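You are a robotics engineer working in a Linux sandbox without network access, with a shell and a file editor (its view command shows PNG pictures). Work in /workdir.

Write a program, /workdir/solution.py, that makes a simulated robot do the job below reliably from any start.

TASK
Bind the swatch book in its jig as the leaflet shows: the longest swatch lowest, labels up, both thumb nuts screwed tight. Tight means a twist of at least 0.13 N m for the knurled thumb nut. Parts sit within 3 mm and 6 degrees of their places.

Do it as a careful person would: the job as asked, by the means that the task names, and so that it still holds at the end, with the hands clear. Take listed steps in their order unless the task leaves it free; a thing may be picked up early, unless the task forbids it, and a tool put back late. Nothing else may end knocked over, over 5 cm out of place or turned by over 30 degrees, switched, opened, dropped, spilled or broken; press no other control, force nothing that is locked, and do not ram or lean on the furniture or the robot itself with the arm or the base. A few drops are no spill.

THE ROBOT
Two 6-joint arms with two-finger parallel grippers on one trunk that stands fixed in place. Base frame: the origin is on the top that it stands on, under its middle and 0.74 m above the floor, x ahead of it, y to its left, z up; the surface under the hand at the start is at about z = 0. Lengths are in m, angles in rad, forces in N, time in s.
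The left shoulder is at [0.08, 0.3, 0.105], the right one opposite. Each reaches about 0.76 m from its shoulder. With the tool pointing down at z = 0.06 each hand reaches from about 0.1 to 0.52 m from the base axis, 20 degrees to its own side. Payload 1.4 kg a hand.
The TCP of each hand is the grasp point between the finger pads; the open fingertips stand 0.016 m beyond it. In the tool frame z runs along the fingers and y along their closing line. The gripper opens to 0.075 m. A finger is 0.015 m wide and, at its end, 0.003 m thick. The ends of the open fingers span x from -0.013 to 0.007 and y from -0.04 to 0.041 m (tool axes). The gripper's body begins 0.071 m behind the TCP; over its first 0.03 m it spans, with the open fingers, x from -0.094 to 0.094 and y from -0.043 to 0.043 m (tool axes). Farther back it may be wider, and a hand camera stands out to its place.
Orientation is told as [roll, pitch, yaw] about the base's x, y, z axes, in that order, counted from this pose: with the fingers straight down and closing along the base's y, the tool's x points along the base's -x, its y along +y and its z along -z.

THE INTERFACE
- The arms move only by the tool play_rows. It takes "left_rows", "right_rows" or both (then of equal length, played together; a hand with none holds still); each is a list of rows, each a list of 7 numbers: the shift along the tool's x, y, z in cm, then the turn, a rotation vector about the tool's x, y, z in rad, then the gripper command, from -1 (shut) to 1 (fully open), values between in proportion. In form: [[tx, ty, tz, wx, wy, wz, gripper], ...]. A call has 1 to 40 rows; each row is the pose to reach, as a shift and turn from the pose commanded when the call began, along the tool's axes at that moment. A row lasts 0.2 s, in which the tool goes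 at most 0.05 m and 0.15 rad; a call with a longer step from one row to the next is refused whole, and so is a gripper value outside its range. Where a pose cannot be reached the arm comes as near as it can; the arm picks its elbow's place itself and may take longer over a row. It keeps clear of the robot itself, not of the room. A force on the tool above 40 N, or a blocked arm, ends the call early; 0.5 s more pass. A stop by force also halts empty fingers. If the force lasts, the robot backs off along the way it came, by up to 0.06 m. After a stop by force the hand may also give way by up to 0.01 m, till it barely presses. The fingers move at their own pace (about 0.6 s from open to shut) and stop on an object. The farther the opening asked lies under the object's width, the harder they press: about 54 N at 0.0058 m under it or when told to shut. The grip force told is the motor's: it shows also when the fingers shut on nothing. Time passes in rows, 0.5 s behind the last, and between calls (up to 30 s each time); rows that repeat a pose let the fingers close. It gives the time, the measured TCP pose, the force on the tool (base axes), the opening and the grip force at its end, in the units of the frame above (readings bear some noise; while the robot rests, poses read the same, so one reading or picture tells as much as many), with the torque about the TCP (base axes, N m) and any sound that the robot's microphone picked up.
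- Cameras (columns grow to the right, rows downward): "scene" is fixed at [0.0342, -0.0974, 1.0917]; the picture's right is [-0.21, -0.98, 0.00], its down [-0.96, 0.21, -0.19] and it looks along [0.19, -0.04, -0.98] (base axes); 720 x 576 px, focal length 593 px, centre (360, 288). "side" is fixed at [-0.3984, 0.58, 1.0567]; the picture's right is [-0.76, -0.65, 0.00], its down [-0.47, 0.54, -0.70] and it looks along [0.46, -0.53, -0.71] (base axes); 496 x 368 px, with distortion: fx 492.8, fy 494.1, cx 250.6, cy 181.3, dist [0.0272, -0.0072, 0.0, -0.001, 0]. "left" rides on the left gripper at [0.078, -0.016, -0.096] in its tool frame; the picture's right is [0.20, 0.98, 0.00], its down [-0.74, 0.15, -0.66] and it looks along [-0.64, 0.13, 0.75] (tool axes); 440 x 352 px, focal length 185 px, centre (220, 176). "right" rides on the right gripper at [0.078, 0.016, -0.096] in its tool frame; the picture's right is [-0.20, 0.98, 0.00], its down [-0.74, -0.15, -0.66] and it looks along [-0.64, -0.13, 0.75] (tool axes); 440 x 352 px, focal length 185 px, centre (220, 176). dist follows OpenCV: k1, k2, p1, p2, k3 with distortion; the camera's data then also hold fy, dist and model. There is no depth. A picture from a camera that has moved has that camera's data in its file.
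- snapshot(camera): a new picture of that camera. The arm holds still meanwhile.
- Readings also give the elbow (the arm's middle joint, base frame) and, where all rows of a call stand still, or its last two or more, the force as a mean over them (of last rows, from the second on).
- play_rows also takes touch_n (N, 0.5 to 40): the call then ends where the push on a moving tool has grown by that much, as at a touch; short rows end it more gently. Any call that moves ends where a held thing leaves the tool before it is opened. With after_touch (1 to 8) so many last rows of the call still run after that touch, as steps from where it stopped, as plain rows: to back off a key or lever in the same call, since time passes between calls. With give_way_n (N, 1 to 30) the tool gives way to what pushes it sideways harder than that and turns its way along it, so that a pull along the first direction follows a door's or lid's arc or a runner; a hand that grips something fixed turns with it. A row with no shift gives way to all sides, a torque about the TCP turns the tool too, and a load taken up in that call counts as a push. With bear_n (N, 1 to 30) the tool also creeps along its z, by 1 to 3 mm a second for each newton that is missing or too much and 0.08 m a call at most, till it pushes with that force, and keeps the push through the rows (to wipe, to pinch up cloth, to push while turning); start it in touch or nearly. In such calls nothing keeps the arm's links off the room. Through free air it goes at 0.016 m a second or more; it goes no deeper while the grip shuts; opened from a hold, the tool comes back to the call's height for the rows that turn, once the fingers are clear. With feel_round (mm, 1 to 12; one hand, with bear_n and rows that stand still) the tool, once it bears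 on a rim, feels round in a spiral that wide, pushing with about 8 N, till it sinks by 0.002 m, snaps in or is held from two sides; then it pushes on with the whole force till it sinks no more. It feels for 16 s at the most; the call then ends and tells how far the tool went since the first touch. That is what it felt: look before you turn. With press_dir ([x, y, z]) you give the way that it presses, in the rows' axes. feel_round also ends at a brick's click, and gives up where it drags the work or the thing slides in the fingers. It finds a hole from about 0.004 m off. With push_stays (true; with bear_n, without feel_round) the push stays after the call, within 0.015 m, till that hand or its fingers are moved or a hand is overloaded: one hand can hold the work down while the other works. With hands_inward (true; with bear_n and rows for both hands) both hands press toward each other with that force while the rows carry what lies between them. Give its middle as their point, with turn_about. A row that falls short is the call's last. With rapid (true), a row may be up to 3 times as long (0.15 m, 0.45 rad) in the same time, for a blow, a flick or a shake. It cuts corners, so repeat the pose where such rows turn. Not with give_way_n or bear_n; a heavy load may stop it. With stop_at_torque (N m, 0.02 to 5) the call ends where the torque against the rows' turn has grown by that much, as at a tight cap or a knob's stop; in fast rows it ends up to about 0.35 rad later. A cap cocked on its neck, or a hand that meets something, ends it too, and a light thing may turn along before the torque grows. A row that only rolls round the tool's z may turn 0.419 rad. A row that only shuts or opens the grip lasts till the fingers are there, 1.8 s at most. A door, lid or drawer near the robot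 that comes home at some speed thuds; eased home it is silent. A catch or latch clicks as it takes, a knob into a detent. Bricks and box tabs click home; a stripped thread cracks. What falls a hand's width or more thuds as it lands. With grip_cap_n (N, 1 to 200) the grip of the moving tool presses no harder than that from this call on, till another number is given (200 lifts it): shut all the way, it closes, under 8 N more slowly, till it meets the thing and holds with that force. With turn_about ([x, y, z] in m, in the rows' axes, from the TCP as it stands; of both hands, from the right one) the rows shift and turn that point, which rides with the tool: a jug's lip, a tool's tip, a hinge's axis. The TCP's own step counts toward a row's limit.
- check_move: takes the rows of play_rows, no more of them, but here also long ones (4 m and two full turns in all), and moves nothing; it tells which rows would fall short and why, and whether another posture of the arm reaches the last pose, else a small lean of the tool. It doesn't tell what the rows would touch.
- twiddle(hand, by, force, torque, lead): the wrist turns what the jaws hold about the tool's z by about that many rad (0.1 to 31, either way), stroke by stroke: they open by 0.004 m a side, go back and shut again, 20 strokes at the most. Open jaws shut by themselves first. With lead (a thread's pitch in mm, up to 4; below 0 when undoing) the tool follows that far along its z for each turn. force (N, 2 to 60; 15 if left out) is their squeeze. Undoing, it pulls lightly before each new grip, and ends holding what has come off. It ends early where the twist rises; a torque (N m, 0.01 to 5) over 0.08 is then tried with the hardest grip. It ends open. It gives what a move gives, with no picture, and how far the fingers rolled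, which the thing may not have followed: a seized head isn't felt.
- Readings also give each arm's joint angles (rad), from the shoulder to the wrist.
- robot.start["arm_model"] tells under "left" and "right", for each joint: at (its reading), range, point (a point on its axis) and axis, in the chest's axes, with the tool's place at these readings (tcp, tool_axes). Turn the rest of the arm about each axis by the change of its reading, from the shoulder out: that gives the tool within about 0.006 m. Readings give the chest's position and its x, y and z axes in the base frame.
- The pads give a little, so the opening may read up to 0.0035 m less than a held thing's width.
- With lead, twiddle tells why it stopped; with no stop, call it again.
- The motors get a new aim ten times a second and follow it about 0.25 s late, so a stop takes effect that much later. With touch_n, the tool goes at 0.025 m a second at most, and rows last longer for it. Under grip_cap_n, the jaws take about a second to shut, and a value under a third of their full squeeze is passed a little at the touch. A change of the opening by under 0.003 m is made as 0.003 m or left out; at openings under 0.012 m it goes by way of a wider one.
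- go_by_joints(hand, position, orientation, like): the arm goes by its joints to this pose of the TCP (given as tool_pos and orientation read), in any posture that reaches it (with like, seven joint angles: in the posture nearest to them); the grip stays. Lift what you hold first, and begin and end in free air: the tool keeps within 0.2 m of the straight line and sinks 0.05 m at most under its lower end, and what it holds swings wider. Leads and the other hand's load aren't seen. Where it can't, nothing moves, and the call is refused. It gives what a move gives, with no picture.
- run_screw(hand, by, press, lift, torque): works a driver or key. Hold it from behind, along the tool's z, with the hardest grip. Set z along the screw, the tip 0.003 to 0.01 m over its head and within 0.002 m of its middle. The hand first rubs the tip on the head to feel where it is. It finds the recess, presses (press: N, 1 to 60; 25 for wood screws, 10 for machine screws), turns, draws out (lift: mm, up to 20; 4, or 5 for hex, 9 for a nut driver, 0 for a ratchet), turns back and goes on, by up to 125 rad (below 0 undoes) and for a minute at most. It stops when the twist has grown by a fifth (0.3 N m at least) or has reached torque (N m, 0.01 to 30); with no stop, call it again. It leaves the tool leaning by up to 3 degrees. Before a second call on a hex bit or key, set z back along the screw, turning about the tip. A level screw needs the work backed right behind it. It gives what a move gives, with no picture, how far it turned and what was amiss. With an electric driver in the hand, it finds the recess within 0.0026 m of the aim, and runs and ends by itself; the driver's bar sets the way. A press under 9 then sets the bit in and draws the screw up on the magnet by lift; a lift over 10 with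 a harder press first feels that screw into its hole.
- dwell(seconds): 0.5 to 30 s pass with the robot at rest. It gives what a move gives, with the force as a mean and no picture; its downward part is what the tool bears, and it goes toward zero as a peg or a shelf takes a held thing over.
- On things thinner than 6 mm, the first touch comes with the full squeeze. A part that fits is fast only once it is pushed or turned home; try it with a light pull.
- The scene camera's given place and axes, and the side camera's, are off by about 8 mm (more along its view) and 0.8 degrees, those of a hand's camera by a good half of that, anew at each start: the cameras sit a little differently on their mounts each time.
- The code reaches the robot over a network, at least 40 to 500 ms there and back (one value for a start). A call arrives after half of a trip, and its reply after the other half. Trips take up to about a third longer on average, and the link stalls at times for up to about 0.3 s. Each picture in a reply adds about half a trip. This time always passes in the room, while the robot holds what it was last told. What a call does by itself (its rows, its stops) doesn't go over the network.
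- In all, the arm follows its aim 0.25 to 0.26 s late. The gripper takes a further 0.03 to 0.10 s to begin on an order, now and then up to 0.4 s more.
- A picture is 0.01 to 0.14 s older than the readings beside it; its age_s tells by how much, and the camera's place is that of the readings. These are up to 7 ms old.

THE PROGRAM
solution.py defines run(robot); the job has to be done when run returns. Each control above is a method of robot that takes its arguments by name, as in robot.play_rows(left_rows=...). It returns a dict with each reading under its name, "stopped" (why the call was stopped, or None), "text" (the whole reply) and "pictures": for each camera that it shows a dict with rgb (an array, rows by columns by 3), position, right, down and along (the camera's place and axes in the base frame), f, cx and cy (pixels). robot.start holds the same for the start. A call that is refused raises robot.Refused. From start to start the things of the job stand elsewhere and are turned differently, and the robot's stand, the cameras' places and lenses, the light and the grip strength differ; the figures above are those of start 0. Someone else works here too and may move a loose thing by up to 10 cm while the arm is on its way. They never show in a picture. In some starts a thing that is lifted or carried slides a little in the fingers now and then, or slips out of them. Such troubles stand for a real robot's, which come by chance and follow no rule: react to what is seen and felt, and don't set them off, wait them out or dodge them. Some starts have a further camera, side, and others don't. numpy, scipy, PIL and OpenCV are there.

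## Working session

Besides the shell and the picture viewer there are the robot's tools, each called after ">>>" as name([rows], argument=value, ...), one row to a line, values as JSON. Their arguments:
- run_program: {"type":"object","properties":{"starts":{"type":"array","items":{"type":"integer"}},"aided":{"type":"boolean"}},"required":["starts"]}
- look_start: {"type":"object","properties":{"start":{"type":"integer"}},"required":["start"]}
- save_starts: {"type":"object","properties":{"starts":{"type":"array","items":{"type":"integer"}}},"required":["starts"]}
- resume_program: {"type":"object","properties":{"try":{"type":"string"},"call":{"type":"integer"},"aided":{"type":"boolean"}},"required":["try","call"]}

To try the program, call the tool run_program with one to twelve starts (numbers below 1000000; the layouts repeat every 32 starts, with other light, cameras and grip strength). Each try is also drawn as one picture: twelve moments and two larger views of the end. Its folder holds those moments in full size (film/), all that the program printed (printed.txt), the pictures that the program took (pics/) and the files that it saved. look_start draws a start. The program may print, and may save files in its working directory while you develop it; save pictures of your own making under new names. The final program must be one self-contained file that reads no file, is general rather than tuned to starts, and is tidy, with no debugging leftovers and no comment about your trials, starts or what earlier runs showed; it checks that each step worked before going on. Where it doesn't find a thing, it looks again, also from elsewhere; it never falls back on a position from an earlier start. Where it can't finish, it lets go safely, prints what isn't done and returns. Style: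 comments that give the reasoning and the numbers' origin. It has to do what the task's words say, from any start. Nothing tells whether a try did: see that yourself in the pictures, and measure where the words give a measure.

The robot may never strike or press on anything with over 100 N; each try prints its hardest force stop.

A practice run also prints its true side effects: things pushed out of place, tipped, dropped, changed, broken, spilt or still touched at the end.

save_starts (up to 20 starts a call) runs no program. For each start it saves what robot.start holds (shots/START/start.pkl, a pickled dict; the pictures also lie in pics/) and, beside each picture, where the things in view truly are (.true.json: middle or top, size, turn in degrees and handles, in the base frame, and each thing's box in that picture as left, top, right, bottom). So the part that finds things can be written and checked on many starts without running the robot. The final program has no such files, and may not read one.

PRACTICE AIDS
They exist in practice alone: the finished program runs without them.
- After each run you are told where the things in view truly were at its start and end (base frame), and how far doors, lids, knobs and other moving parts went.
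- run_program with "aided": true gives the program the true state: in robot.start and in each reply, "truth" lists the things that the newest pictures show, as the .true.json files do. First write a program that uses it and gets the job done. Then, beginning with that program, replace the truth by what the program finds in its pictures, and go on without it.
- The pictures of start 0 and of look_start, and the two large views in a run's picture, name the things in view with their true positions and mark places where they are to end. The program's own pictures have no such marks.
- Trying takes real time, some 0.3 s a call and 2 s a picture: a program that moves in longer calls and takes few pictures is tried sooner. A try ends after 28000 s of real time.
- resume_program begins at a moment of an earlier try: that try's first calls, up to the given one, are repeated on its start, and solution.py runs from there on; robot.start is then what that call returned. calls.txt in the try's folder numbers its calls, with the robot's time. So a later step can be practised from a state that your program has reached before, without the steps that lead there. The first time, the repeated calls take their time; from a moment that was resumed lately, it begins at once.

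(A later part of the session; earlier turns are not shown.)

```bash
cd /workdir && cat src/belief.py && cat src/arm.py && cat src/room.py
```

```text
# ---------------------------------------------------------------------------------------------- estimation
class Belief:
    """One Kalman filter over all that is uncertain: the arms' errors, the cameras' places and the parts' poses.

    Entries are poses (errors as in moved) or plain vectors. As they share one covariance, a close look at one
    part also corrects the arm, the scene camera and every part that only the scene camera has seen."""

    def __init__(self):
        self.mean, self.place, self.P = {}, {}, np.zeros((0, 0))

    def __getitem__(self, name):
        return self.mean[name]

    def restart(self, name, mean, sigma):
        if name not in self.place:
            self.place[name] = np.arange(len(self.P), len(self.P) + len(sigma))
            self.P = np.pad(self.P, (0, len(sigma)))
        self.mean[name] = mean
        self.loosen(name, sigma, 0.0)

    def loosen(self, name, sigma, keep=1.0):
        at = self.place[name]
        self.P[at] *= np.reshape(keep, (-1, 1))
        self.P[:, at] *= keep
        self.P[at, at] += np.square(sigma)

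    @staticmethod
    def _changed(mean, error):
        return moved(mean, error) if mean.ndim == 2 else mean + error

    def _slope(self, predict, names):
        value, columns = predict(), []
        for name in names:
            mean = self.mean[name]
            for step in 1e-4 * np.eye(len(self.place[name])):
                self.mean[name] = self._changed(mean, step)
                other = predict()
                turn = other[:3, :3] @ value[:3, :3].T
                columns.append([*(other[:3, 3] - value[:3, 3]), *((turn - turn.T)[[2, 0, 1], [1, 2, 0]] / 2)])
            self.mean[name] = mean
        return value, np.array(columns).T / 1e-4, np.concatenate([self.place[name] for name in names])

    def spread(self, predict, names):
        """The pose that predict() makes of the named entries, and its covariance."""
        value, J, at = self._slope(predict, names)
        return value, J @ self.P[np.ix_(at, at)] @ J.T

    def learn(self, predict, names, fit, gate=35):
        """Takes in that predict() was measured by the fit, unless its chi squared is beyond the gate."""
        noise = np.linalg.inv(fit.H + np.diag(sigmas(300, 300, 3, 3) ** -2.0))
        # Neighbouring edge points share their errors, so the fit is trusted less than it claims.
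        seen, extra, noise = fit.T, noise @ fit.g, 2 * noise + np.diag(sigmas(0.12, 0.2, 0.002, 0.0015) ** 2)
        before, error = dict(self.mean), np.zeros(len(self.P))
        for _ in range(3):
            value, J, at = self._slope(predict, names)
            innovation = difference(seen, value) + extra + J @ error[at]
            inverse_s = np.linalg.inv(J @ self.P[np.ix_(at, at)] @ J.T + noise)
            gain = self.P[:, at] @ J.T @ inverse_s
            error = gain @ innovation
            self.mean = {name: self._changed(mean, error[self.place[name]]) for name, mean in before.items()}
            if np.abs(extra - innovation)[3:].max() < 0.015:
                break
        self.surprise = innovation @ inverse_s @ innovation  # dev
        if innovation @ inverse_s @ innovation > gate:
            self.mean = before
            return False
        self.P -= gain @ J @ self.P[at]
        self.P = (self.P + self.P.T) / 2
        return True


def sigmas(xy, z, tilt, yaw):
    return np.array([xy, xy, z, tilt, tilt, yaw])


# ---------------------------------------------------------------------------------------------- the arms
class Trouble(Exception):
    """A step went wrong in a way that another try may mend."""


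SHOULDER = np.eye(6)[1]


def gravity(axes, places, T):
    """Weight's torque on each joint in N m, from rough link masses: it only has to vary as the true one does."""
    middles = np.array([(places[1] + places[2]) / 2, (places[2] + places[3]) / 2, (places[3] + places[4]) / 2,
                        places[4] + 20 * T[:3, 2], places[4] + T[:3, :3] @ [10, 0, 80]])
    carried = np.triu(np.ones((6, 5)), -1) * [1.4, 1.0, 0.45, 0.4, 0.7]
    lever = carried @ middles - carried.sum(1, keepdims=True) * places
    return 9.81e-3 * (axes[:, 1] * lever[:, 0] - axes[:, 0] * lever[:, 1])


class Arm:
    """One arm, moved joint by joint, with what is known of its friction and of the errors in its readings."""

    JITTER = np.array([0.5, 0.5, 0.6, 0.7, 0.8, 1.2]) * 1e-3

    def __init__(self, robot, belief, name):
        self.robot, self.belief, self.name = robot, belief, name
        self.side = 1 if name == 'left' else -1
        self.names = self.errors, self.jitter, self.mount = [name + what for what in (' arm', ' jitter', ' camera')]
        # Six errors of the arm's foot, then for each joint its zero, its give under load and half its backlash.
        belief.restart(self.errors, np.r_[np.zeros(18), np.full(6, -0.002)], np.r_[
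            5, 5, 5, 0.007, 0.007, 0.001, 0.02, 0.02, 0.02, 0.03, 0.03, 0.06,
            1e-5, 0.001, 0.002, 0.01, 0.01, 0.01, np.full(6, 0.0015)])
        belief.restart(self.jitter, np.zeros(6), self.JITTER)
        belief.restart(self.mount, nominal_mount(self.side), sigmas(4.5, 4.5, 0.006, 0.006))
        # How far each joint's aim has to lead it, downwards and upwards, before friction lets it move.
        self.band = np.outer((-1, 1), (0.009, 0.017, 0.015, 0.02, 0.02, 0.018))
        self.kick = np.full((2, 6), 0.03)
        self.lean, self.greys, self.grip = np.zeros(6), [], 1.0
        self.q, self.aim, self.held, self.parked = None, None, None, False
        self.read(robot.start)

    def read(self, reply):
        # The joints read to 0.5 mrad, the tool's pose to 0.1 mm and 0.9 mrad: least squares takes the best of both.
        r, side = reply[self.name + '_joint angles'], self.side
        q = np.array([-side * r[0], r[1], r[3] - pi / 2, r[4], side * (r[5] - pi / 2), -side * r[6]])
        turn = Rotation.from_euler('xyz', reply[self.name + '_orientation']).as_matrix()
        axes, places, T = chain(side, q)
        scale = 1 / sigmas(0.1, 0.1, 0.0009, 0.0009)
        J = np.c_[np.cross(axes, T[:3, 3] - places), axes] * scale
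        off = difference(pose(turn @ DOWN, 1e3 * np.array(reply[self.name + '_tool_pos'])), T) * scale
        q = q + np.linalg.solve(J @ J.T + np.eye(6) / 0.0005 ** 2, J @ off)
        if self.q is not None:
            self.lean = self.lean_at(q)
            step = np.abs(q - self.q)
            keep = np.exp(-step.max() / 0.15 - step / 0.05)
            self.belief.mean[self.jitter] = self.belief[self.jitter] * keep
            self.belief.loosen(self.jitter, self.JITTER * np.sqrt(1 - keep ** 2), keep)
        self.q, self.reply, self.opening = q, reply, 1e3 * reply[self.name + '_opening']

    def backlash(self):
        return np.clip(-self.belief[self.errors][18:], 0.001, 0.006)

    def lean_at(self, q):
        """On which flank of its backlash each joint lies (-1 to 1) after a move to q."""
        return np.clip(self.lean + (q - self.q) / self.backlash(), -1, 1)

    def tool(self, q=None, lean=None):
        """Where the tool truly is at these joint readings."""
        q = self.q if q is None else q
        lean = self.lean if lean is None else lean
        errors = self.belief[self.errors]
        give = errors[12:18] * gravity(*chain(self.side, q))
        T = forward(self.side, q + errors[6:12] + give + errors[18:] * lean + self.belief[self.jitter])
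        foot = flat(60, 300 * self.side, 0)
        return moved(foot, errors[:6]) @ inv(foot) @ T

    def camera(self):
        return self.tool() @ self.belief[self.mount]

    def solve(self, T, rounds=3):
        """The joint readings at which the tool is truly at T, or None."""
        ideal = inverse(self.side, T)
        if ideal is None:
            return None
        q = ideal - self.belief[self.errors][6:12]
        for _ in range(rounds):
            now = inverse(self.side, self.tool(q))
            if now is None:
                return None
            q = q + ideal - now
        return q

    def sunk(self, q, depth):
        """q with the shoulder alone turned so that the fingertips go down by depth."""
        for _ in range(4):
            _, places, T = chain(self.side, q)
            lever = (apply(T, [0, 0, 15]) - places[1])[:2] @ [cos(q[0]), sin(q[0])]
            q = q + SHOULDER * depth / 4 / max(lever, 60)
        return q

    def doubt(self, q):
        """Standard deviation of the tool's height at q."""
        return self.belief.spread(lambda: self.tool(q), [self.errors])[1][2, 2] ** 0.5

    def unsure(self):
        """Three standard deviations of the wrist's zeros: a pose planned now may need that much more range."""
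        return 3 * np.sqrt(np.diag(self.belief.P)[self.belief.place[self.errors][9:11]].max())

    def play(self, aims, **options):
        """Plays aims for the joints as rows; tells whether the robot took them all in full."""
        whole = True
        for first in range(0, len(aims), 40):
            some = [np.clip(aim, LOW + 0.005, HIGH - 0.005) for aim in aims[first:first + 40]]
            steps = [inv(forward(self.side, self.aim)) @ forward(self.side, aim) for aim in some]
            rows = [[*(D[:3, 3] / 10).tolist(), *rotvec(D[:3, :3]).tolist(), self.grip] for D in steps]
            try:
                reply = self.robot.play_rows(**{self.name + '_rows': rows}, **options)
            except self.robot.Refused as refusal:
                raise Trouble(f'the {self.name} arm refused a move: {refusal}') from None
            self.read(reply)
            self.aim = some[-1]
            # Friction and a gentle push leave the tool up to 25 mm and 0.1 rad behind its aim; more means it is caught.
            lag = difference(forward(self.side, self.aim), forward(self.side, self.q))
            caught = np.linalg.norm(lag[:3]) > 35 or np.linalg.norm(lag[3:]) > 0.15
            if reply['stopped'] or caught or 'out of reach' in reply['text']:
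                whole = False
                note('SHORT', self.name, lag, 'out of reach' in reply['text'], level=0)  # dev
                self.anchor()
                if reply['stopped'] or caught:
                    raise Trouble(f'the {self.name} arm was stopped: {reply["stopped"] or "it fell far short of its aim"}')
        return whole

    def anchor(self):
        """Rows count from the commanded pose, which no reading tells: a move by joints to a known pose fixes it."""
        self.aim = self.q
        T = forward(self.side, self.q)
        with suppress(self.robot.Refused):
            self.read(self.robot.go_by_joints(
                hand=self.name, position=(T[:3, 3] / 1e3).tolist(), like=list(self.reply[self.name + '_joint angles']),
                orientation=Rotation.from_matrix(T[:3, :3] @ DOWN).as_euler('xyz').tolist()))

    def go(self, q, pace=1.0, touching=False, middle=None):
        """Moves all joints evenly to the readings q, or in a bow through the readings middle.

        Each aim leads by the joint's friction, so that the joint gets there."""
        before = self.q
        way = np.sign(q - before) * (np.abs(q - before) > 0.001)
        lead = np.select([way < 0, way > 0], self.band, self.band.mean(0))
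        first, last = before + 0.8 * lead + 0.2 * self.band.mean(0), np.where(way, q, before) + lead
        bow = 0 if middle is None else middle - (before + q) / 2
        whole = self.play(self.ramp(self.aim, first, 1.5) + self.ramp(first, last, pace, bow) + [last])
        note('   go', (q - before) * 1e3, 'miss', (self.q - q) * 1e3, 'lead', lead * 1e3, level=2)  # dev
        # After a wide swing the joints coast, and where they stop tells little.
        if whole and not touching and np.abs(q - before).max() < 0.8:
            self.learn_friction(self.q - before, way)

    def learn_friction(self, came, asked):
        """A joint that has moved, asked or not, rests at the end of its band; one that stuck has not yet got there."""
        lag, way = self.aim - self.q, np.where(np.abs(came) > 0.005, np.sign(came), asked)
        for joint in np.flatnonzero(way):
            end, band = int(way[joint] > 0), self.band[:, joint]
            band[end] += (0.7 if came[joint] * way[joint] > 0.0015 else 1.0) * (np.clip(lag[joint], -0.05, 0.05) - band[end])
            band[1 - end] = band[end] - way[joint] * np.clip(band[1] - band[0], 0.012, 0.075)

    def follow(self, path):
        """Plays a path of readings, a row each. Each aim leads in the way that its joint is going just then."""
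        lead = self.band.mean(0) + np.diff(self.band, axis=0) / 2 * np.tanh(np.gradient(path, axis=0) / 0.0005)
        self.play(self.ramp(self.aim, path[0] + lead[0], 1.5) + list((path + lead)[1:]))

    def nudge(self, step):
        """Turns joints by a few mrad. Under a steady aim they stick and then jump by 7 to 10 mrad, but a kick of one
        row from the middle of the friction band moves them by 0.45 of what it has beyond a threshold."""
        before, way, end = self.q, np.sign(step), ((step > 0).astype(int), np.arange(6))
        rest = before + self.band.mean(0)
        kick = way * (self.kick[end] + np.abs(step) / 0.45)
        if self.play([rest, rest + kick / max(np.linalg.norm(kick) / 0.13, 1), rest]):
            self.learn_friction((self.q - before) * (way == 0), np.zeros(6))
        short = np.abs(step) - (self.q - before) * way
        note('   nudge', step[3:] * 1e3, 'came', (self.q - before) * 1e3, 'kick', self.kick[end][3:] * 1e3, level=2)  # dev
        self.kick[end] = np.clip(self.kick[end] + np.abs(way) * np.clip(1.4 * short, -0.008, 0.008), 0.01, 0.06)

    def shake(self):
        """Swings the wrist in small loops while the arm bears down as it does. A part that has caught on the chamfer
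        of a post or the edge of a fence then slides home, from up to 1.5 mm off."""
        rest = np.r_[self.aim[:3], self.q[3:] + self.band[:, 3:].mean(0)]
        size = (self.band[1, 3:] - self.band[0, 3:]) / 2 + (0.035, 0.05, 0.025)
        self.play([rest] + [rest + np.r_[0, 0, 0, size * (cos(a), sin(a), cos(1.5 * a))] for a in np.arange(1, 13) * pi / 3] + [rest])

    def ramp(self, a, b, pace, bow=0):
        """Aims from a to b that start and end softly; at pace 1.5 the fastest row is just inside 50 mm and 0.15 rad."""
        poses = [forward(self.side, q) for q in np.linspace(a, b, 9)]
        steps = np.array([difference(A, B) for A, B in zip(poses, poses[1:])])
        size = 8 * max(np.linalg.norm(steps[:, :3], axis=1).max() / 30, np.linalg.norm(steps[:, 3:], axis=1).max() / 0.09)
        count = int(size * pi / 2 / pace) + 1
        shares = (1 - np.cos(pi * np.arange(1, count + 1) / count)) / 2
        return [a + (b - a) * share + 4 * bow * share * (1 - share) for share in shares]

    def open(self, width):
        self.grip = float(np.clip(width / 37.5 - 1, -1, 1))
        self.play([self.aim] * 2)

    def shut(self, force):
        self.grip = -1.0
        self.play([self.aim] * 4, grip_cap_n=force)

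    def polar(self, bearing, radius, z, pitch):
        q = inverse(self.side, pose(rot_y(pitch) @ DOWN, (60 + radius, 300 * self.side, z)))
        return np.r_[bearing, q[1:]]

    def tucked(self, bearing):
        """Drawn in over its foot, the arm can swing round inside the table's edges and above all that lies on it."""
        return self.polar(bearing, 190, 160, -0.1)

    def view(self):
        """A new picture from the hand, with the fingers and the gripper's body marked as hidden."""
        view = View(self.robot.snapshot(camera=self.name)['pictures'][self.name], self.greys)
        T = inv(self.belief[self.mount])
        for hull in Fingers(self.opening).both(Fingers.HULL):
            view.hide(T, hull)
        view.hidden[int(view.pixel(apply(T, [7, 0, -58]))[1]):] = 1
        keep_view(view)  # dev
        return view

    def find_fingers(self):
        """The fingers' outline tells where the camera sits on the hand."""
        view = View(self.robot.snapshot(camera=self.name)['pictures'][self.name], self.greys)
        fingers = Fingers(self.opening)

        def predict():
            return inv(self.belief[self.mount])

        T, S = self.belief.spread(predict, [self.mount])
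        points, ways, _ = fingers.outline()
        X = apply(T, points)
        tangent = view.pixel(X + 0.1 * ways @ T[:3, :3].T) - view.pixel(X)
        normal = 2.5 * tangent[:, ::-1] * [-1, 1] / np.linalg.norm(tangent, axis=1, keepdims=True)
        shifts = np.mgrid[-14:15:1.4, -14:15:1.4, -16:17:2.0].reshape(3, -1).T
        uv = view.pixel(X + shifts[:, None])
        dark = view.likeness([(-0.9, 0, 0)], 0.4)
        shift = shifts[np.abs((lookup(dark, uv + normal) - lookup(dark, uv - normal)).sum(1)).argmax()]
        fit = Fit(view, fingers, moved(T, np.r_[shift, 0, 0, 0]), T, S)
        keep_view(view); note('fingers', self.name, fit.agree)  # dev
        return fit.agree > 0.7 and self.belief.learn(predict, [self.mount], fit)


# ---------------------------------------------------------------------------------------------- the room
FINGER = np.array([[6.6, 0, 15.8], [6.6, 3, 14.4], [0, 1.5, 14.7], [-6.1, 0, 13.6], [-6.1, 3, 13.6], [-13, 2, 6],
                   [7, 5, 4], [-4, 5, 4], [-22, 3, -4], [7, 7.5, -12], [-45, 3, -30], [7, 21, -46], [8, 25, -54]])
BODY = np.vstack([at_height(grid(np.linspace(-94, 94, 9), (-43, -21, 0, 21, 43)), -71),
                  at_height(grid((-94, 0, 94), (-43, 43)), -101), at_height(grid((60, 100), (-38, 38)), -120)])
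# The robot refuses poses in which the gripper nears its own body. These balls (x, y, z, radius; left hand, camera
# first) give the same limit as its check_move does, to about 6 mm.
BALLS = np.array([[79, -19, -84, 21], [82, -16, -115, 24], [-11, 45, -63, 31], [-3, -48, -57, 26], [-89, -45, -81, 18],
                  [-101, 56, -128, 24], [-7, 38, -6, 22], [4, -37, 29, 17], [-44, 0, -166, 40]], float)
# The gripper's motor stands out behind the body, opposite the camera. With the hand level it is the lowest point.
MOTOR = np.array([-130, 0, -128])
CLEARANCE = 8


def gripper_points(opening):
    return np.vstack([BODY] + Fingers(opening).both(FINGER))


def segment_distance(points, a, b):
    along = np.clip((points - a) @ (b - a) / ((b - a) @ (b - a)), 0, 1)
    return np.linalg.norm(points - a - along[:, None] * (b - a), axis=1)


def robot_hulls(arms):
    """The robot as convex bodies: the pole's foot, and each arm's foot plate, links and gripper."""
    ball = 34 * np.vstack([np.eye(3), -np.eye(3), np.mgrid[-1:2:2, -1:2:2, -1:2:2].reshape(3, -1).T / 3 ** 0.5])
    hulls = [np.vstack([at_height(circle_rim(0, 0, 55, 12), 0), ball + [0, 0, 120]])]
    for arm in arms:
        places = chain(arm.side, arm.q)[1]
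        joints = [places[0] * [1, 1, 0], *places[1:5]]
        hulls += [at_height(grid((-42, 42), (-104, 104)), 0) + joints[0], apply(arm.tool(), gripper_points(arm.opening))]
        hulls += [np.vstack([a + ball, b + ball]) for a, b in zip(joints, joints[1:])]
    return hulls


class Room:
    """Keeps an arm and its load off the leaflet, the wall that it leans on, the camera's pole and the robot."""

    def __init__(self, belief):
        self.belief = belief

    def gap(self, arm, q, shape):
        """The least distance to those things at the readings q, and the height of the shape's lowest point."""
        _, places, read = chain(arm.side, q)
        T = arm.tool(q)
        points = apply(T, shape)
        links = np.vstack([np.linspace(places[2], places[3], 4), places[4], places[4] + 60 * T[:3, 2]])
        both, radius = np.vstack([points, links]), np.r_[np.zeros(len(points)), np.full(len(links), 40.0)]
        sheet = self.belief[JIG.name] @ self.belief[LEAFLET.name]
        up, across, over = apply(inv(sheet), both).T
        # The gripper's body is bulkier than its corners tell: it needs 14 mm more where it can meet the sheet.
        over -= np.clip(0.14 * up, 0, 14)
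        wall = 175 - apply(inv(flat(*sheet[:3, 3], yaw_of(sheet))), both)[:, 0]
        gaps = [np.minimum(np.maximum(over, np.abs(across) - LEAFLET.half), wall) - radius, np.hypot(*both[:, :2].T) - radius - 45]
        # Towards the robot the balls stand for the gripper's body, whose corners would claim more room than it takes.
        front, foot = points[len(BODY):], places[0] * [1, 1, 0]
        gaps += [segment_distance(front, places[1], places[2]) - 30]
        gaps += [segment_distance(front * [1, side, 1], foot, places[0]) - 45 for side in (1, -1)]
        # The aims that the robot checks lead the readings by some 8 mm.
        balls, sizes = apply(read, BALLS[:, :3] * [1, arm.side, 1]), BALLS[:, 3] + 8
        gaps += [distance - sizes for distance in (
            segment_distance(balls, foot, foot + [0, 0, 64]) - 41, segment_distance(balls, places[1], places[2]) - 21,
            np.linalg.norm(balls - places[1], axis=1) - 38, segment_distance(balls * [1, -1, 1], foot, places[0]) - 80,
            np.hypot(*balls[:, :2].T) - 55)]
        return min(map(np.min, gaps)), points[:, 2].min()

    def allows(self, arm, q, shape, spare=0.06):
        return margin(q) > spare and self.gap(arm, q, shape)[0] > CLEARANCE

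    def lifted(self, arm, q, shape, floor):
        """q raised till the shape is above the floor: straight up while there is room for that, then by the shoulder."""
        for _ in range(30):
            gap, height = self.gap(arm, q, shape)
            if height > floor - 0.5:
                break
            higher = inverse(arm.side, raised(forward(arm.side, q), min(floor - height, 12)))
            free = margin(higher) > min(margin(q), 0.08) - 1e-3 and self.gap(arm, higher, shape)[0] > min(gap, CLEARANCE) - 1
            q = higher if free else arm.sunk(q, -min(floor - height + 1, 12))
        return q

    def route(self, arm, a, b, shape, floor):
        """Readings to pass on the way from a to b."""
        least, floor = np.min([(14, floor), self.gap(arm, a, shape), self.gap(arm, b, shape)], axis=0) - [2, 3]

        def free(*stops):
            for p, q in zip(stops, stops[1:]):
                for r in np.linspace(p, q, 3 + int(np.abs((q - p) * [3, 3, 3, 2, 2, 1]).max() / 0.12)):
                    gap, height = self.gap(arm, r, shape)
                    if gap < least or height < floor:
                        return False
            return True

        if free(a, b):
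            return [b]
        rng = np.random.default_rng(0)
        for tries in range(400):
            wide = min(tries / 60, 1)
            vias = [a + (b - a) * np.clip(share + wide * rng.normal(0, 0.5, 6), 0, 1) for share in ([0.5], [0.2, 0.8])[tries % 2]]
            vias = [q - SHOULDER * rng.uniform(0.05, 0.2 + 0.3 * wide) + wide * rng.normal(0, 0.15, 6) for q in vias]
            if min(map(margin, vias)) > 0.05 and free(a, *vias, b):
                return vias + [b]
        raise Trouble('no free way for the arm')


class Table:
    """What the scene picture shows of the table top, on a grid of 4 mm."""

    XS, YS = np.arange(0, 720, 4.0), np.arange(-720, 720, 4.0)

    def __init__(self, view, camera):
        uv = view.pixel(apply(inv(camera), at_height(grid(self.XS, self.YS), 0)))
        tints = lookup(view.tints, uv).reshape(len(self.XS), len(self.YS), 3)
        window = np.ones((3, 3), np.uint8)
        even = (cv2.dilate(tints, window) - cv2.erode(tints, window)).max(2) < 0.14
        grey = (np.abs(tints - [-0.05, 0, 0]) < [0.4, 0.07, 0.09]).all(2)
        bare = np.pad(even & grey & view.shows(uv).reshape(even.shape), 1)
        distance = 4 * cv2.distanceTransform(bare.astype(np.uint8), cv2.DIST_L2, 5)[1:-1, 1:-1]
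        # Only the largest patch is the table: a small one may be the top of something grey.
        _, patches = cv2.connectedComponents((distance > 6).astype(np.uint8))
        self.distance = distance * (patches == np.bincount(patches[patches > 0], minlength=2).argmax())
        self.coloured = (np.abs(tints - [-0.1, 0, 0]) > [0.6, 0.1, 0.14]).any(2).astype(np.float32)

    def at(self, image, points):
        return lookup(image, (points[..., 1::-1] - [self.YS[0], self.XS[0]]) / 4)
```

```bash
cd /workdir && cat src/eyes.py
```

```text
# ---------------------------------------------------------------------------------------------- what is where
def find_near(view, part, T, S, slack, least=0.45):
    """Fits a part that is believed at T (camera frame, covariance S) but may be off by slack along its own axes."""
    own = np.kron(np.eye(2), T[:3, :3])
    wide = 1.5 * S + own @ np.diag(slack ** 2) @ own.T
    rng = np.random.default_rng(0)
    draws = rng.multivariate_normal(np.zeros(6), wide, 1500) * np.linspace(0, 1.4, 1500)[:, None] ** 0.5
    poses = np.tile(T, (len(draws), 1, 1))
    poses[:, :3, :3] = Rotation.from_rotvec(draws[:, 3:]).as_matrix() @ T[:3, :3]
    poses[:, :3, 3] += draws[:, :3]
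    spread = np.minimum(np.sqrt(np.diag(own.T @ wide @ own)), sigmas(5, 4, 0.07, 0.07))
    scores, poses = climb(view, part, poses[np.argsort(-score(view, part, poses, 5.0))[:6]], spread)
    fits = [Fit(view, part, start, T, wide) for start in (T, poses[0])]
    fit = max(fits, key=lambda fit: fit.agree)
    if fit.agree:
        fit.score = score(view, part, fit.T[None], 2.5)[0]
        note('  find', part.name, 'score', scores[0], fit.score, 'agree', fits[0].agree, fits[1].agree, 'off', own.T @ difference(fit.T, T) * [1, 1, 1, 100, 100, 100])  # dev
    # Shadows and like colours can take an edge away; the part is still there if its colours and marks fit well.
    return fit if fit.agree > 0.3 and fit.score > (least if fit.agree > 0.5 else max(least, 0.6)) else None


def find_nut(view, nut, T, S):
    """A nut may stand on a face or lie on its side, turned any way. Gives the nut as it lies and its fit, or None."""
    def trial(shape, yaw):
        fit = find_near(view, shape, T @ flat(0, 0, 0, yaw), S, sigmas(7, 1, 0, 0.2) * shape.freedom + 0.001)
        # Only a clearly better fit overrules what was believed.
        return fit.agree + 0.15 * (shape is nut) if fit else 0, shape, fit

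    trials = [trial(nut, 0)]
    if trials[0][0] < 0.95:
        trials += [trial(nut.upright, 0)] + [trial(NutOnSide(nut.upright), k * pi / 6) for k in range(6)]
    agree, shape, fit = max(trials, key=lambda entry: entry[0])
    return shape, (fit if agree > 0.7 else None)


def ink(view, part, T, points, aside, share):
    """How much these points of a card's face stand out from the face beside them; None if they are not in sight."""
    uv = view.pixel(apply(T, [at_height(points, part.thick), at_height(points + aside, part.thick)]))
    shown = view.shows(uv).all(0)
    if shown.mean() < 0.7:
        return None
    return np.quantile(np.linalg.norm(np.subtract(*lookup(view.tints, uv)), axis=1)[shown], 1 - share)


def word(view, part, T):
    """How much darker the word on a swatch's label is than the margins 3.5 mm to either side; None if it can't be read."""
    xs = part.x0 + np.arange(1, 13, 0.5)
    uv = view.pixel(apply(T, at_height(grid(xs, np.arange(-19, -2)), part.thick))).reshape(len(xs), -1, 2)
    if view.shows(uv).mean() < 0.9 or np.linalg.norm(uv[-1, 0] - uv[0, 0]) < 6:
        return None
    across = lookup(view.tints, uv)[..., 0].mean(1)
    return ((across[:-14] + across[14:]) / 2 - across[7:-7]).max()


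def shows_bore(view, face):
    """Whether the face of a nut, at this pose in the camera's frame, is darker in its middle than all round."""
    middle, ring = (lookup(view.tints, view.pixel(apply(face, at_height(circle_rim(0, 0, r, 12), 0))))[:, 0] for r in (0.8, 5.5))
    note('  bore', np.percentile(ring, 20) - middle.mean())  # dev
    return np.percentile(ring, 20) - middle.mean() > 0.15


def posture(view, part, T):
    """Reads from its print or bore which way up a part lies. Gives it as it lies, and whether its ends are swapped."""
    if isinstance(part, NutOnSide):
        x, y, z = inv(T)[:3, 3]
        face = T @ pose(rot_y(pi / 2), (np.sign(x) * part.x1, 0, part.half))
        return part, abs(x) > 0.4 * hypot(y, z) and shows_bore(view, face) != (x > 0)
    if part in NUTS:
        return part.face_down() if not part.tip and shows_bore(view, T @ flat(0, 0, part.thick)) else part, False
    if part.print and not part.tip:
        # White on a colour stands out by 0.23 or more, and a bare back by 0.13 at most. On the white swatch only the
        # word stands out, by 0.1 or more, and the weave by 0.04 at most.
        least = 0.07 if part.pale else 0.18
        here, there = (word(view, part, U) if part.pale else ink(view, part, U, *part.print) for U in (T, T @ part.end_for_end))
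        note('  ink', here, there)  # dev
        if here is not None and here < least:
            return (part, True) if there is not None and there > 1.3 * least else (part.face_down(), False)
    if part is HEADER:
        ends = [ink(view, part, U, *part.print_ends) for U in (T, T @ part.end_for_end)]
        note('  ends', ends[0], ends[1])  # dev
        return part, None not in ends and ends[1] > ends[0] + 0.1
    return part, False


# The height of a part's underside, and the standard deviations of that height and of its tilt.
Level = namedtuple('Level', 'z sigma tilt')


class Overview:
    """The fixed camera. Like an arm, it gives views, its pose, and the names of what that pose depends on."""

    names = ['scene']

    def __init__(self, robot, belief):
        self.robot, self.belief, self.greys = robot, belief, []

    def camera(self):
        return self.belief['scene']

    def view(self):
        return View(self.robot.snapshot(camera='scene')['pictures']['scene'], self.greys)


class World:
    """Where the parts are: lying about, in a hand or in the book."""

    def __init__(self, belief):
        self.belief = belief
        self.lying, self.bound, self.misses, self.lost, self.rest = [], [], [], set(), None
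        # Parts that may lie on others, the uppermost last. The white swatch has no slot on the rests.
        self.strays = [SWATCHES[-1]]

    def level(self, count=None):
        """Height of the book's top, or of its first parts, over the board's underside."""
        return sum(part.thick for part in self.bound[:count] if part not in NUTS)

    def post(self, nut):
        """The post that the nut is on, or the next free one."""
        nuts = [part for part in self.bound if part in NUTS]
        return HOLES[nuts.index(nut) if nut in nuts else len(nuts)]

    def hide_nuts(self, view, book):
        for nut in NUTS:
            if nut in self.bound:
                view.hide(book @ flat(*self.post(nut), self.level()), nut.corners(POST_TOP - self.level() + nut.thick), 1)

    def hide_brass(self, view, book):
        """Leaves out what could be taken for a loose nut: the posts, their nuts and the book's orange and yellow steps."""
        self.hide_nuts(view, book)
        for x, y in HOLES if self.bound else ():
            view.hide(book @ flat(x, y, POST_TOP), [[0, 0, 0], [0, 0, self.level() - POST_TOP]], 2)
        if SWATCHES[5] in self.bound:
            steps = np.minimum(SWATCHES[4].corners(2 * SWATCHES[4].thick), [SWATCHES[6].x0, np.inf, np.inf])
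            view.hide(book @ flat(0, 0, self.level(5)), steps, 1)

    def miss(self, part):
        self.misses.append((part, self.belief[part.name][:2, 3]))
        self.lose(part)

    def lose(self, part):
        if part in self.lying:
            self.lying.remove(part)
        self.lost.add(part)
        self.strays = [other for other in self.strays if other != part] + [part.upright]

    def where(self, name):
        """The book's and the leaflet's poses are kept in the jig's frame, so that they follow when that is corrected."""
        return self.belief[JIG.name] @ self.belief[name] if name in ('book', LEAFLET.name) else self.belief[name]

    def seen_by(self, eye, name):
        return inv(eye.camera()) @ self.where(name)

    def sight(self, eye, name):
        """What predicts a thing's pose in a camera's frame, and the entries of the belief that this depends on."""
        return (lambda: self.seen_by(eye, name)), eye.names + [name] + [JIG.name] * (name == 'book')

    def refine(self, eye, view, part):
        T, S = self.belief.spread(*self.sight(eye, part.name))
        fit = Fit(view, part, T, T, S, (2, 1.5, 1.5))
        if fit.agree > 0.4:
            self.belief.learn(*self.sight(eye, part.name), fit)

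    def find_jig(self, eye, view, least_score):
        # The task puts the scene camera's errors at 8 mm, more along its view, and 0.8 degrees.
        self.belief.restart('scene', view.T, sigmas(10, 14, 0.016, 0.016))
        found = search(view, view.T, JIG, 0)
        if not found or found[0][0] < least_score:
            return False
        T = found[0][1]
        T = flat(*T[:2, 3], 0, (yaw_of(T) + pi / 2) % pi - pi / 2)
        self.belief.restart(JIG.name, T, sigmas(40, 0.2, 0.001, 0.3))
        self.refine(eye, view, JIG)
        self.belief.restart('book', BOOK_IN_JIG, np.zeros(6))
        # The leaflet stands behind the jig, and its pose is kept in the jig's frame.
        jig = self.seen_by(eye, JIG.name)
        starts = np.array([jig @ flat(x, y, 0, yaw) @ LEAFLET.SLANT
                           for x, y in grid(range(140, 260, 10), range(-120, 121, 10)) for yaw in np.arange(-3, 4) * 0.03])
        sheet = starts[score(view, LEAFLET, starts, 8.0).argmax()]
        axes = np.kron(np.eye(2), jig[:3, :3])
        fit = Fit(view, LEAFLET, sheet, sheet, axes @ np.diag(sigmas(10, 0.1, 0.001, 0.05) ** 2) @ axes.T, (6, 5, 4, 3))
        self.belief.restart(LEAFLET.name, inv(jig) @ (fit.T if fit.agree else sheet), np.zeros(6))
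        note('jig', found[0][0], self.belief[JIG.name][:3, 3], yaw_of(T), 'leaflet', self.belief[LEAFLET.name][:3, 3])  # dev
        return True

    def candidates(self, eye, view, part, on_others):
        """Places at which the view may show the part, each with its score, and its height and how unsure that is.

        What is known is left out of the view, unless the part may have fallen on it."""
        view, book = copy(view), self.where('book')
        view.hidden = view.hidden.copy()
        view.hide(self.seen_by(eye, LEAFLET.name), LEAFLET.corners())
        if part in NUTS:
            self.hide_brass(view, self.seen_by(eye, 'book'))
        for other in self.lying:
            if not on_others or np.linalg.norm(np.subtract(other.colours[0], part.colours[0])) < 0.35:
                view.hide(self.seen_by(eye, other.name), other.corners(POST_TOP if other is BOARD else None), 1)
        on_book_too = bool(self.bound) and on_others and (part not in NUTS or STRIP in self.bound)
        if self.bound and not on_book_too:
            view.hide(self.seen_by(eye, 'book'), BOARD.corners(POST_TOP), 1)
        if part in self.strays:
            low = Level(0 if part in NUTS else 7, 7, 0.12)
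        else:
            low = Level(0 if part in NUTS or part is BOARD else REST_TOP, 0.3, 0.003)
        searches = [(part, low, None)]
        if part is STRIP and not on_others:
            # Bright metal looks like many things, so the strip is first sought on the rest that it shares with the header.
            searches = [(part, low, self.rest)] * (self.rest is not None)
        if part.name in self.belief.mean:
            searches.append((part, low, self.belief[part.name][:3, 3]))
        if part in NUTS and on_others:
            searches.append((part.glinting(view.glare), low, None))
        if on_book_too:
            searches.append((part, Level(JIG_TOP + (self.level() + POST_TOP) / 2, 20, 0.2), book[:3, 3]))
        for shape, level, around in searches:
            for fits, T in search(view, eye.camera(), shape, level.z, around):
                if (on_book_too and BOARD.bears(book, part, T)) == (level is not low):
                    yield fits - 0.1 * (shape is not part), T, level

    def find_on_table(self, eye, view, part, on_others, least_shown, least_score):
        """Searches the whole table for the part, and counts it as lying at the best place if that is good enough."""
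        camera, found = eye.camera(), []
        for fits, T, level in self.candidates(eye, view, part, on_others):
            if view.shows(view.pixel(apply(inv(camera) @ T, at_height(part.rim, 0)))).mean() >= least_shown:
                # A place where the hand has looked in vain counts for less, one near the last known for more.
                fits -= 0.2 * (1 - 0.5 ** self.missed_at(part, T))
                if part.name in self.belief.mean:
                    fits += 0.15 * np.exp(-np.sum((T - self.belief[part.name])[:2, 3] ** 2) / 150 ** 2) - 0.05
                found.append((fits, T, level))
        fits, T, level = max(found, key=lambda entry: entry[0], default=(0, np.eye(4), None))
        note('scene', eye.names[0], part.name, fits, T[:3, 3], yaw_of(T))  # dev
        if fits < least_score:
            return
        if part.name not in self.belief.mean:
            # Should the part get lost, what merely looks like it now must not be taken for it then.
            for other, U, _ in found:
                if other > 0.55 and not self.missed_at(part, U) and not part.covers(T, apply(U, at_height(part.face, 0)), 0).any():
                    self.misses.append((part, U[:2, 3]))
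            self.rest = T[:2, 3] if part is HEADER else self.rest
        place, yaw = T[:3, 3], yaw_of(T)
        if level.z < JIG_TOP and JIG.bears(self.belief[JIG.name], part, T):
            level = Level(JIG_TOP + 2, 2.5, level.tilt)
            place = place + (camera[:3, 3] - place) * (level.z - place[2]) / (camera[2, 3] - place[2])
        if not part.two_ended:
            # From so far, the header and the strip are taken to lie the way round that they last did.
            was = yaw_of(self.belief.mean.get(part.name, self.belief[JIG.name]))
            yaw = was + (yaw - was + pi / 2) % pi - pi / 2
        self.belief.restart(part.name, flat(*place[:2], level.z, yaw), sigmas(40, level.sigma, level.tilt, 0.3) * part.freedom)
        self.refine(eye, view, part)
        # The hand does not see the far end of a long swatch, but a white label on a colour shows even from here.
        if part in self.lost and part in SWATCHES and not part.pale:
            part, swapped = posture(view, part, self.seen_by(eye, part.name))
            if swapped:
                self.belief.mean[part.name] = self.belief[part.name] @ part.end_for_end
        self.lying.append(part)

    def missed_at(self, part, T):
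        """How often the part has been sought in vain within 25 mm of T."""
        return sum(other == part and np.linalg.norm(T[:2, 3] - at) < 25 for other, at in self.misses)

    def as_it_lies(self, part):
        return self.lying[self.lying.index(part)]

    def overlap(self, a, b, room):
        A, B = self.belief[a.name], self.belief[b.name]
        return b.covers(B, apply(A, at_height(a.rim, 0)), room).any() or a.covers(A, apply(B, at_height(b.rim, 0)), room).any()

    def lies_on(self, part):
        """A stray part that has to go before this one can be lifted or, for the jig, before it can be used."""
        later = self.strays[self.strays.index(part) + 1:] if part in self.strays else self.strays
        return next((other for other in later[::-1] if other in self.lying and self.overlap(other, part, 3)), None)

    def in_the_way(self, part, points):
        """What these points of the gripper would meet: the jig with the book in it, or else a lying part."""
        things = [(JIG, self.belief[JIG.name])]
        things += [(other, self.where('book') @ flat(0, 0, self.level(count))) for count, other in enumerate(self.bound)
                   if other not in NUTS]
        for other, T in things + [(other, self.belief[other.name]) for other in self.lying if other != part]:
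            heights = apply(inv(T), points)[:, 2]
            # The fingertips reach a little under a card, and heights err: what it lies on must not count.
            met = other.covers(T, points, 2) & (heights < other.thick - 4)
            if other == BOARD:
                met |= POSTS.covers(T, points, 12) & (heights < POST_TOP + 6)
            if met.any():
                return other if other in self.lying else JIG
        return None

    def hide_strays(self, arm, view, part):
        for other in self.strays:
            if other != part and other in self.lying:
                view.hide(self.seen_by(arm, other.name), other.corners())

    def see_lying(self, arm, part):
        view = arm.view()
        predict, names = self.sight(arm, part.name)
        T, S = self.belief.spread(predict, names)
        if part in NUTS:
            self.hide_brass(view, self.seen_by(arm, 'book'))
            seen, fit = find_nut(view, part, T, S)
        else:
            # A card that has fallen may lean on the edge of a rest or of the book.
            slacks = [sigmas(7, 2, 0.02, 0.08)] + [sigmas(10, 8, 0.25, 0.2)] * (part in self.lost)
            # The strip scores 0.7 or more, and white labels or the rim of a shadow that pass for it up to 0.64.
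            least = 0.66 - 0.05 * self.missed_at(part, self.belief[part.name]) if part == STRIP else 0.45
            fits = [fit for slack in slacks if (fit := find_near(view, part, T, S, slack, least))]
            seen, fit = part, max(fits, key=lambda fit: fit.agree + 0.1 * (fit is fits[0]), default=None)
        if not fit:
            self.miss(part)
            raise Trouble(f'the {part.name} is not where it was')
        seen, swapped = posture(view, seen, fit.T) if part in self.lost or part is HEADER else (seen, False)
        if seen is not part or swapped or not self.belief.learn(predict, names, fit):
            note('  moved', self.belief.surprise)  # dev
            fit.T = fit.T @ seen.end_for_end if swapped else fit.T
            self.belief.restart(part.name, arm.camera() @ fit.T, sigmas(20, 8, 0.1, 0.3) * seen.freedom)
            self.belief.learn(predict, names, fit)
        if seen is not part or swapped:
            self.lying[self.lying.index(part)] = seen
            note('POSTURE', part.name, type(seen).__name__, seen.tip, swapped, level=0)  # dev
            raise Trouble(f'the {part.name} lies another way than it seemed')

    def see_held(self, arm, view):
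        """Measures how the part sits in the fingers, where it may have slid or swung."""
        def predict():
            return inv(self.belief[arm.mount]) @ self.belief['held']

        part, names = arm.held, [arm.mount, 'held']
        self.belief.loosen('held', [0.12, 0.03, 0.08, 0.0005, 0.003, 0.0005])
        slack = np.array([3, 0.3, 2, 0.006, 0.06, 0.006])
        fit = find_near(view, part, *self.belief.spread(predict, names), slack)
        fit = fit or find_near(view, part, *self.belief.spread(predict, names), 4 * slack)
        if fit and fit.agree > 0.5 and not self.belief.learn(predict, names, fit, 16):
            note('  slid', self.belief.surprise)  # dev
            self.belief.loosen('held', slack)
            self.belief.learn(predict, names, fit, np.inf)
        note('  held', self.belief['held'][:3, 3], rotvec(self.belief['held'][:3, :3] @ DOWN) * 100, self.belief.surprise)  # dev
        for hull in part.hulls():
            view.hide(predict(), hull, 3)
        return fit is not None

    def see_book(self, arm, view):
        """Places the hand against the jig, and the posts in the jig."""
        predict, names = self.sight(arm, 'book')
        self.hide_nuts(view, predict())
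        shown = view.hidden.copy()
        self.hide_strays(arm, view, JIG)
        if self.bound:
            for hull in BOARD.hulls():
                view.hide(predict(), hull, 2)
            for count, part in enumerate(self.bound[1:len(STACK) + 1], 1):
                view.hide(predict() @ flat(0, 0, self.level(count)), part.corners(), 3)
        jig = self.sight(arm, JIG.name)
        # A held part leaves too little of the jig in sight for a search, but its long sides still place the hand.
        fit = find_near(view, JIG, *self.belief.spread(*jig), sigmas(1, 1, 0.005, 0.005), 0 if arm.held else 0.45)
        seen = bool(fit) and fit.agree > 0.5 and self.belief.learn(*jig, fit)
        if not seen and fit and fit.agree > 0.8:
            # So clear a sight of the jig is right, and it is the arm that stands further off than its model allows.
            self.belief.loosen(arm.jitter, 3 * arm.JITTER)
            seen = self.belief.learn(*jig, fit)
        note('  jig', seen, self.belief.surprise)  # dev
        view.hidden = shown
        if self.bound and not arm.held:
            T, S = self.belief.spread(predict, names)
            shape = Posts(self.level())
            fit = Fit(view, shape, T, T, S + np.diag(sigmas(0.5, 0.3, 0.002, 0.01) ** 2), (3, 2, 1.5))
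            if fit.agree > 0.5:
                self.belief.learn(predict, names, fit)
            if fit.agree: note('  posts', fit.agree, self.belief.surprise, difference(self.belief['book'], BOOK_IN_JIG) * [1, 1, 1, 100, 100, 100])  # dev
        return seen

    def see_in_place(self, arm, view, part):
        """Whether the part lies on top of the book, or the board in the jig."""
        T, S = self.belief.spread(*self.sight(arm, 'book'))
        T = T @ flat(0, 0, self.level())
        fit = find_near(view, part, T, S, sigmas(1.5, 2, 0.03, 0.03))
        off = difference(inv(T) @ fit.T, np.eye(4)) if fit else np.full(6, 99.0)
        note('  in place', part.name, 'off', off * [1, 1, 1, 100, 100, 100])  # dev
        # A board that has missed its seat lies 6 mm higher, or tilts by 0.032 rad with one end on a fence. A card can
        # only be on both posts or far off, but a dark one's far end is hard to tell from the dark one under it.
        if part is BOARD:
            return (np.abs(off) < [3.5, 3.5, 2.5, 0.035, 0.023, 0.035]).all()
        return (np.abs(off) < sigmas(5, 9, 0.1, 0.08)).all() and off[2] < (POST_TOP - self.level()) / 2
```

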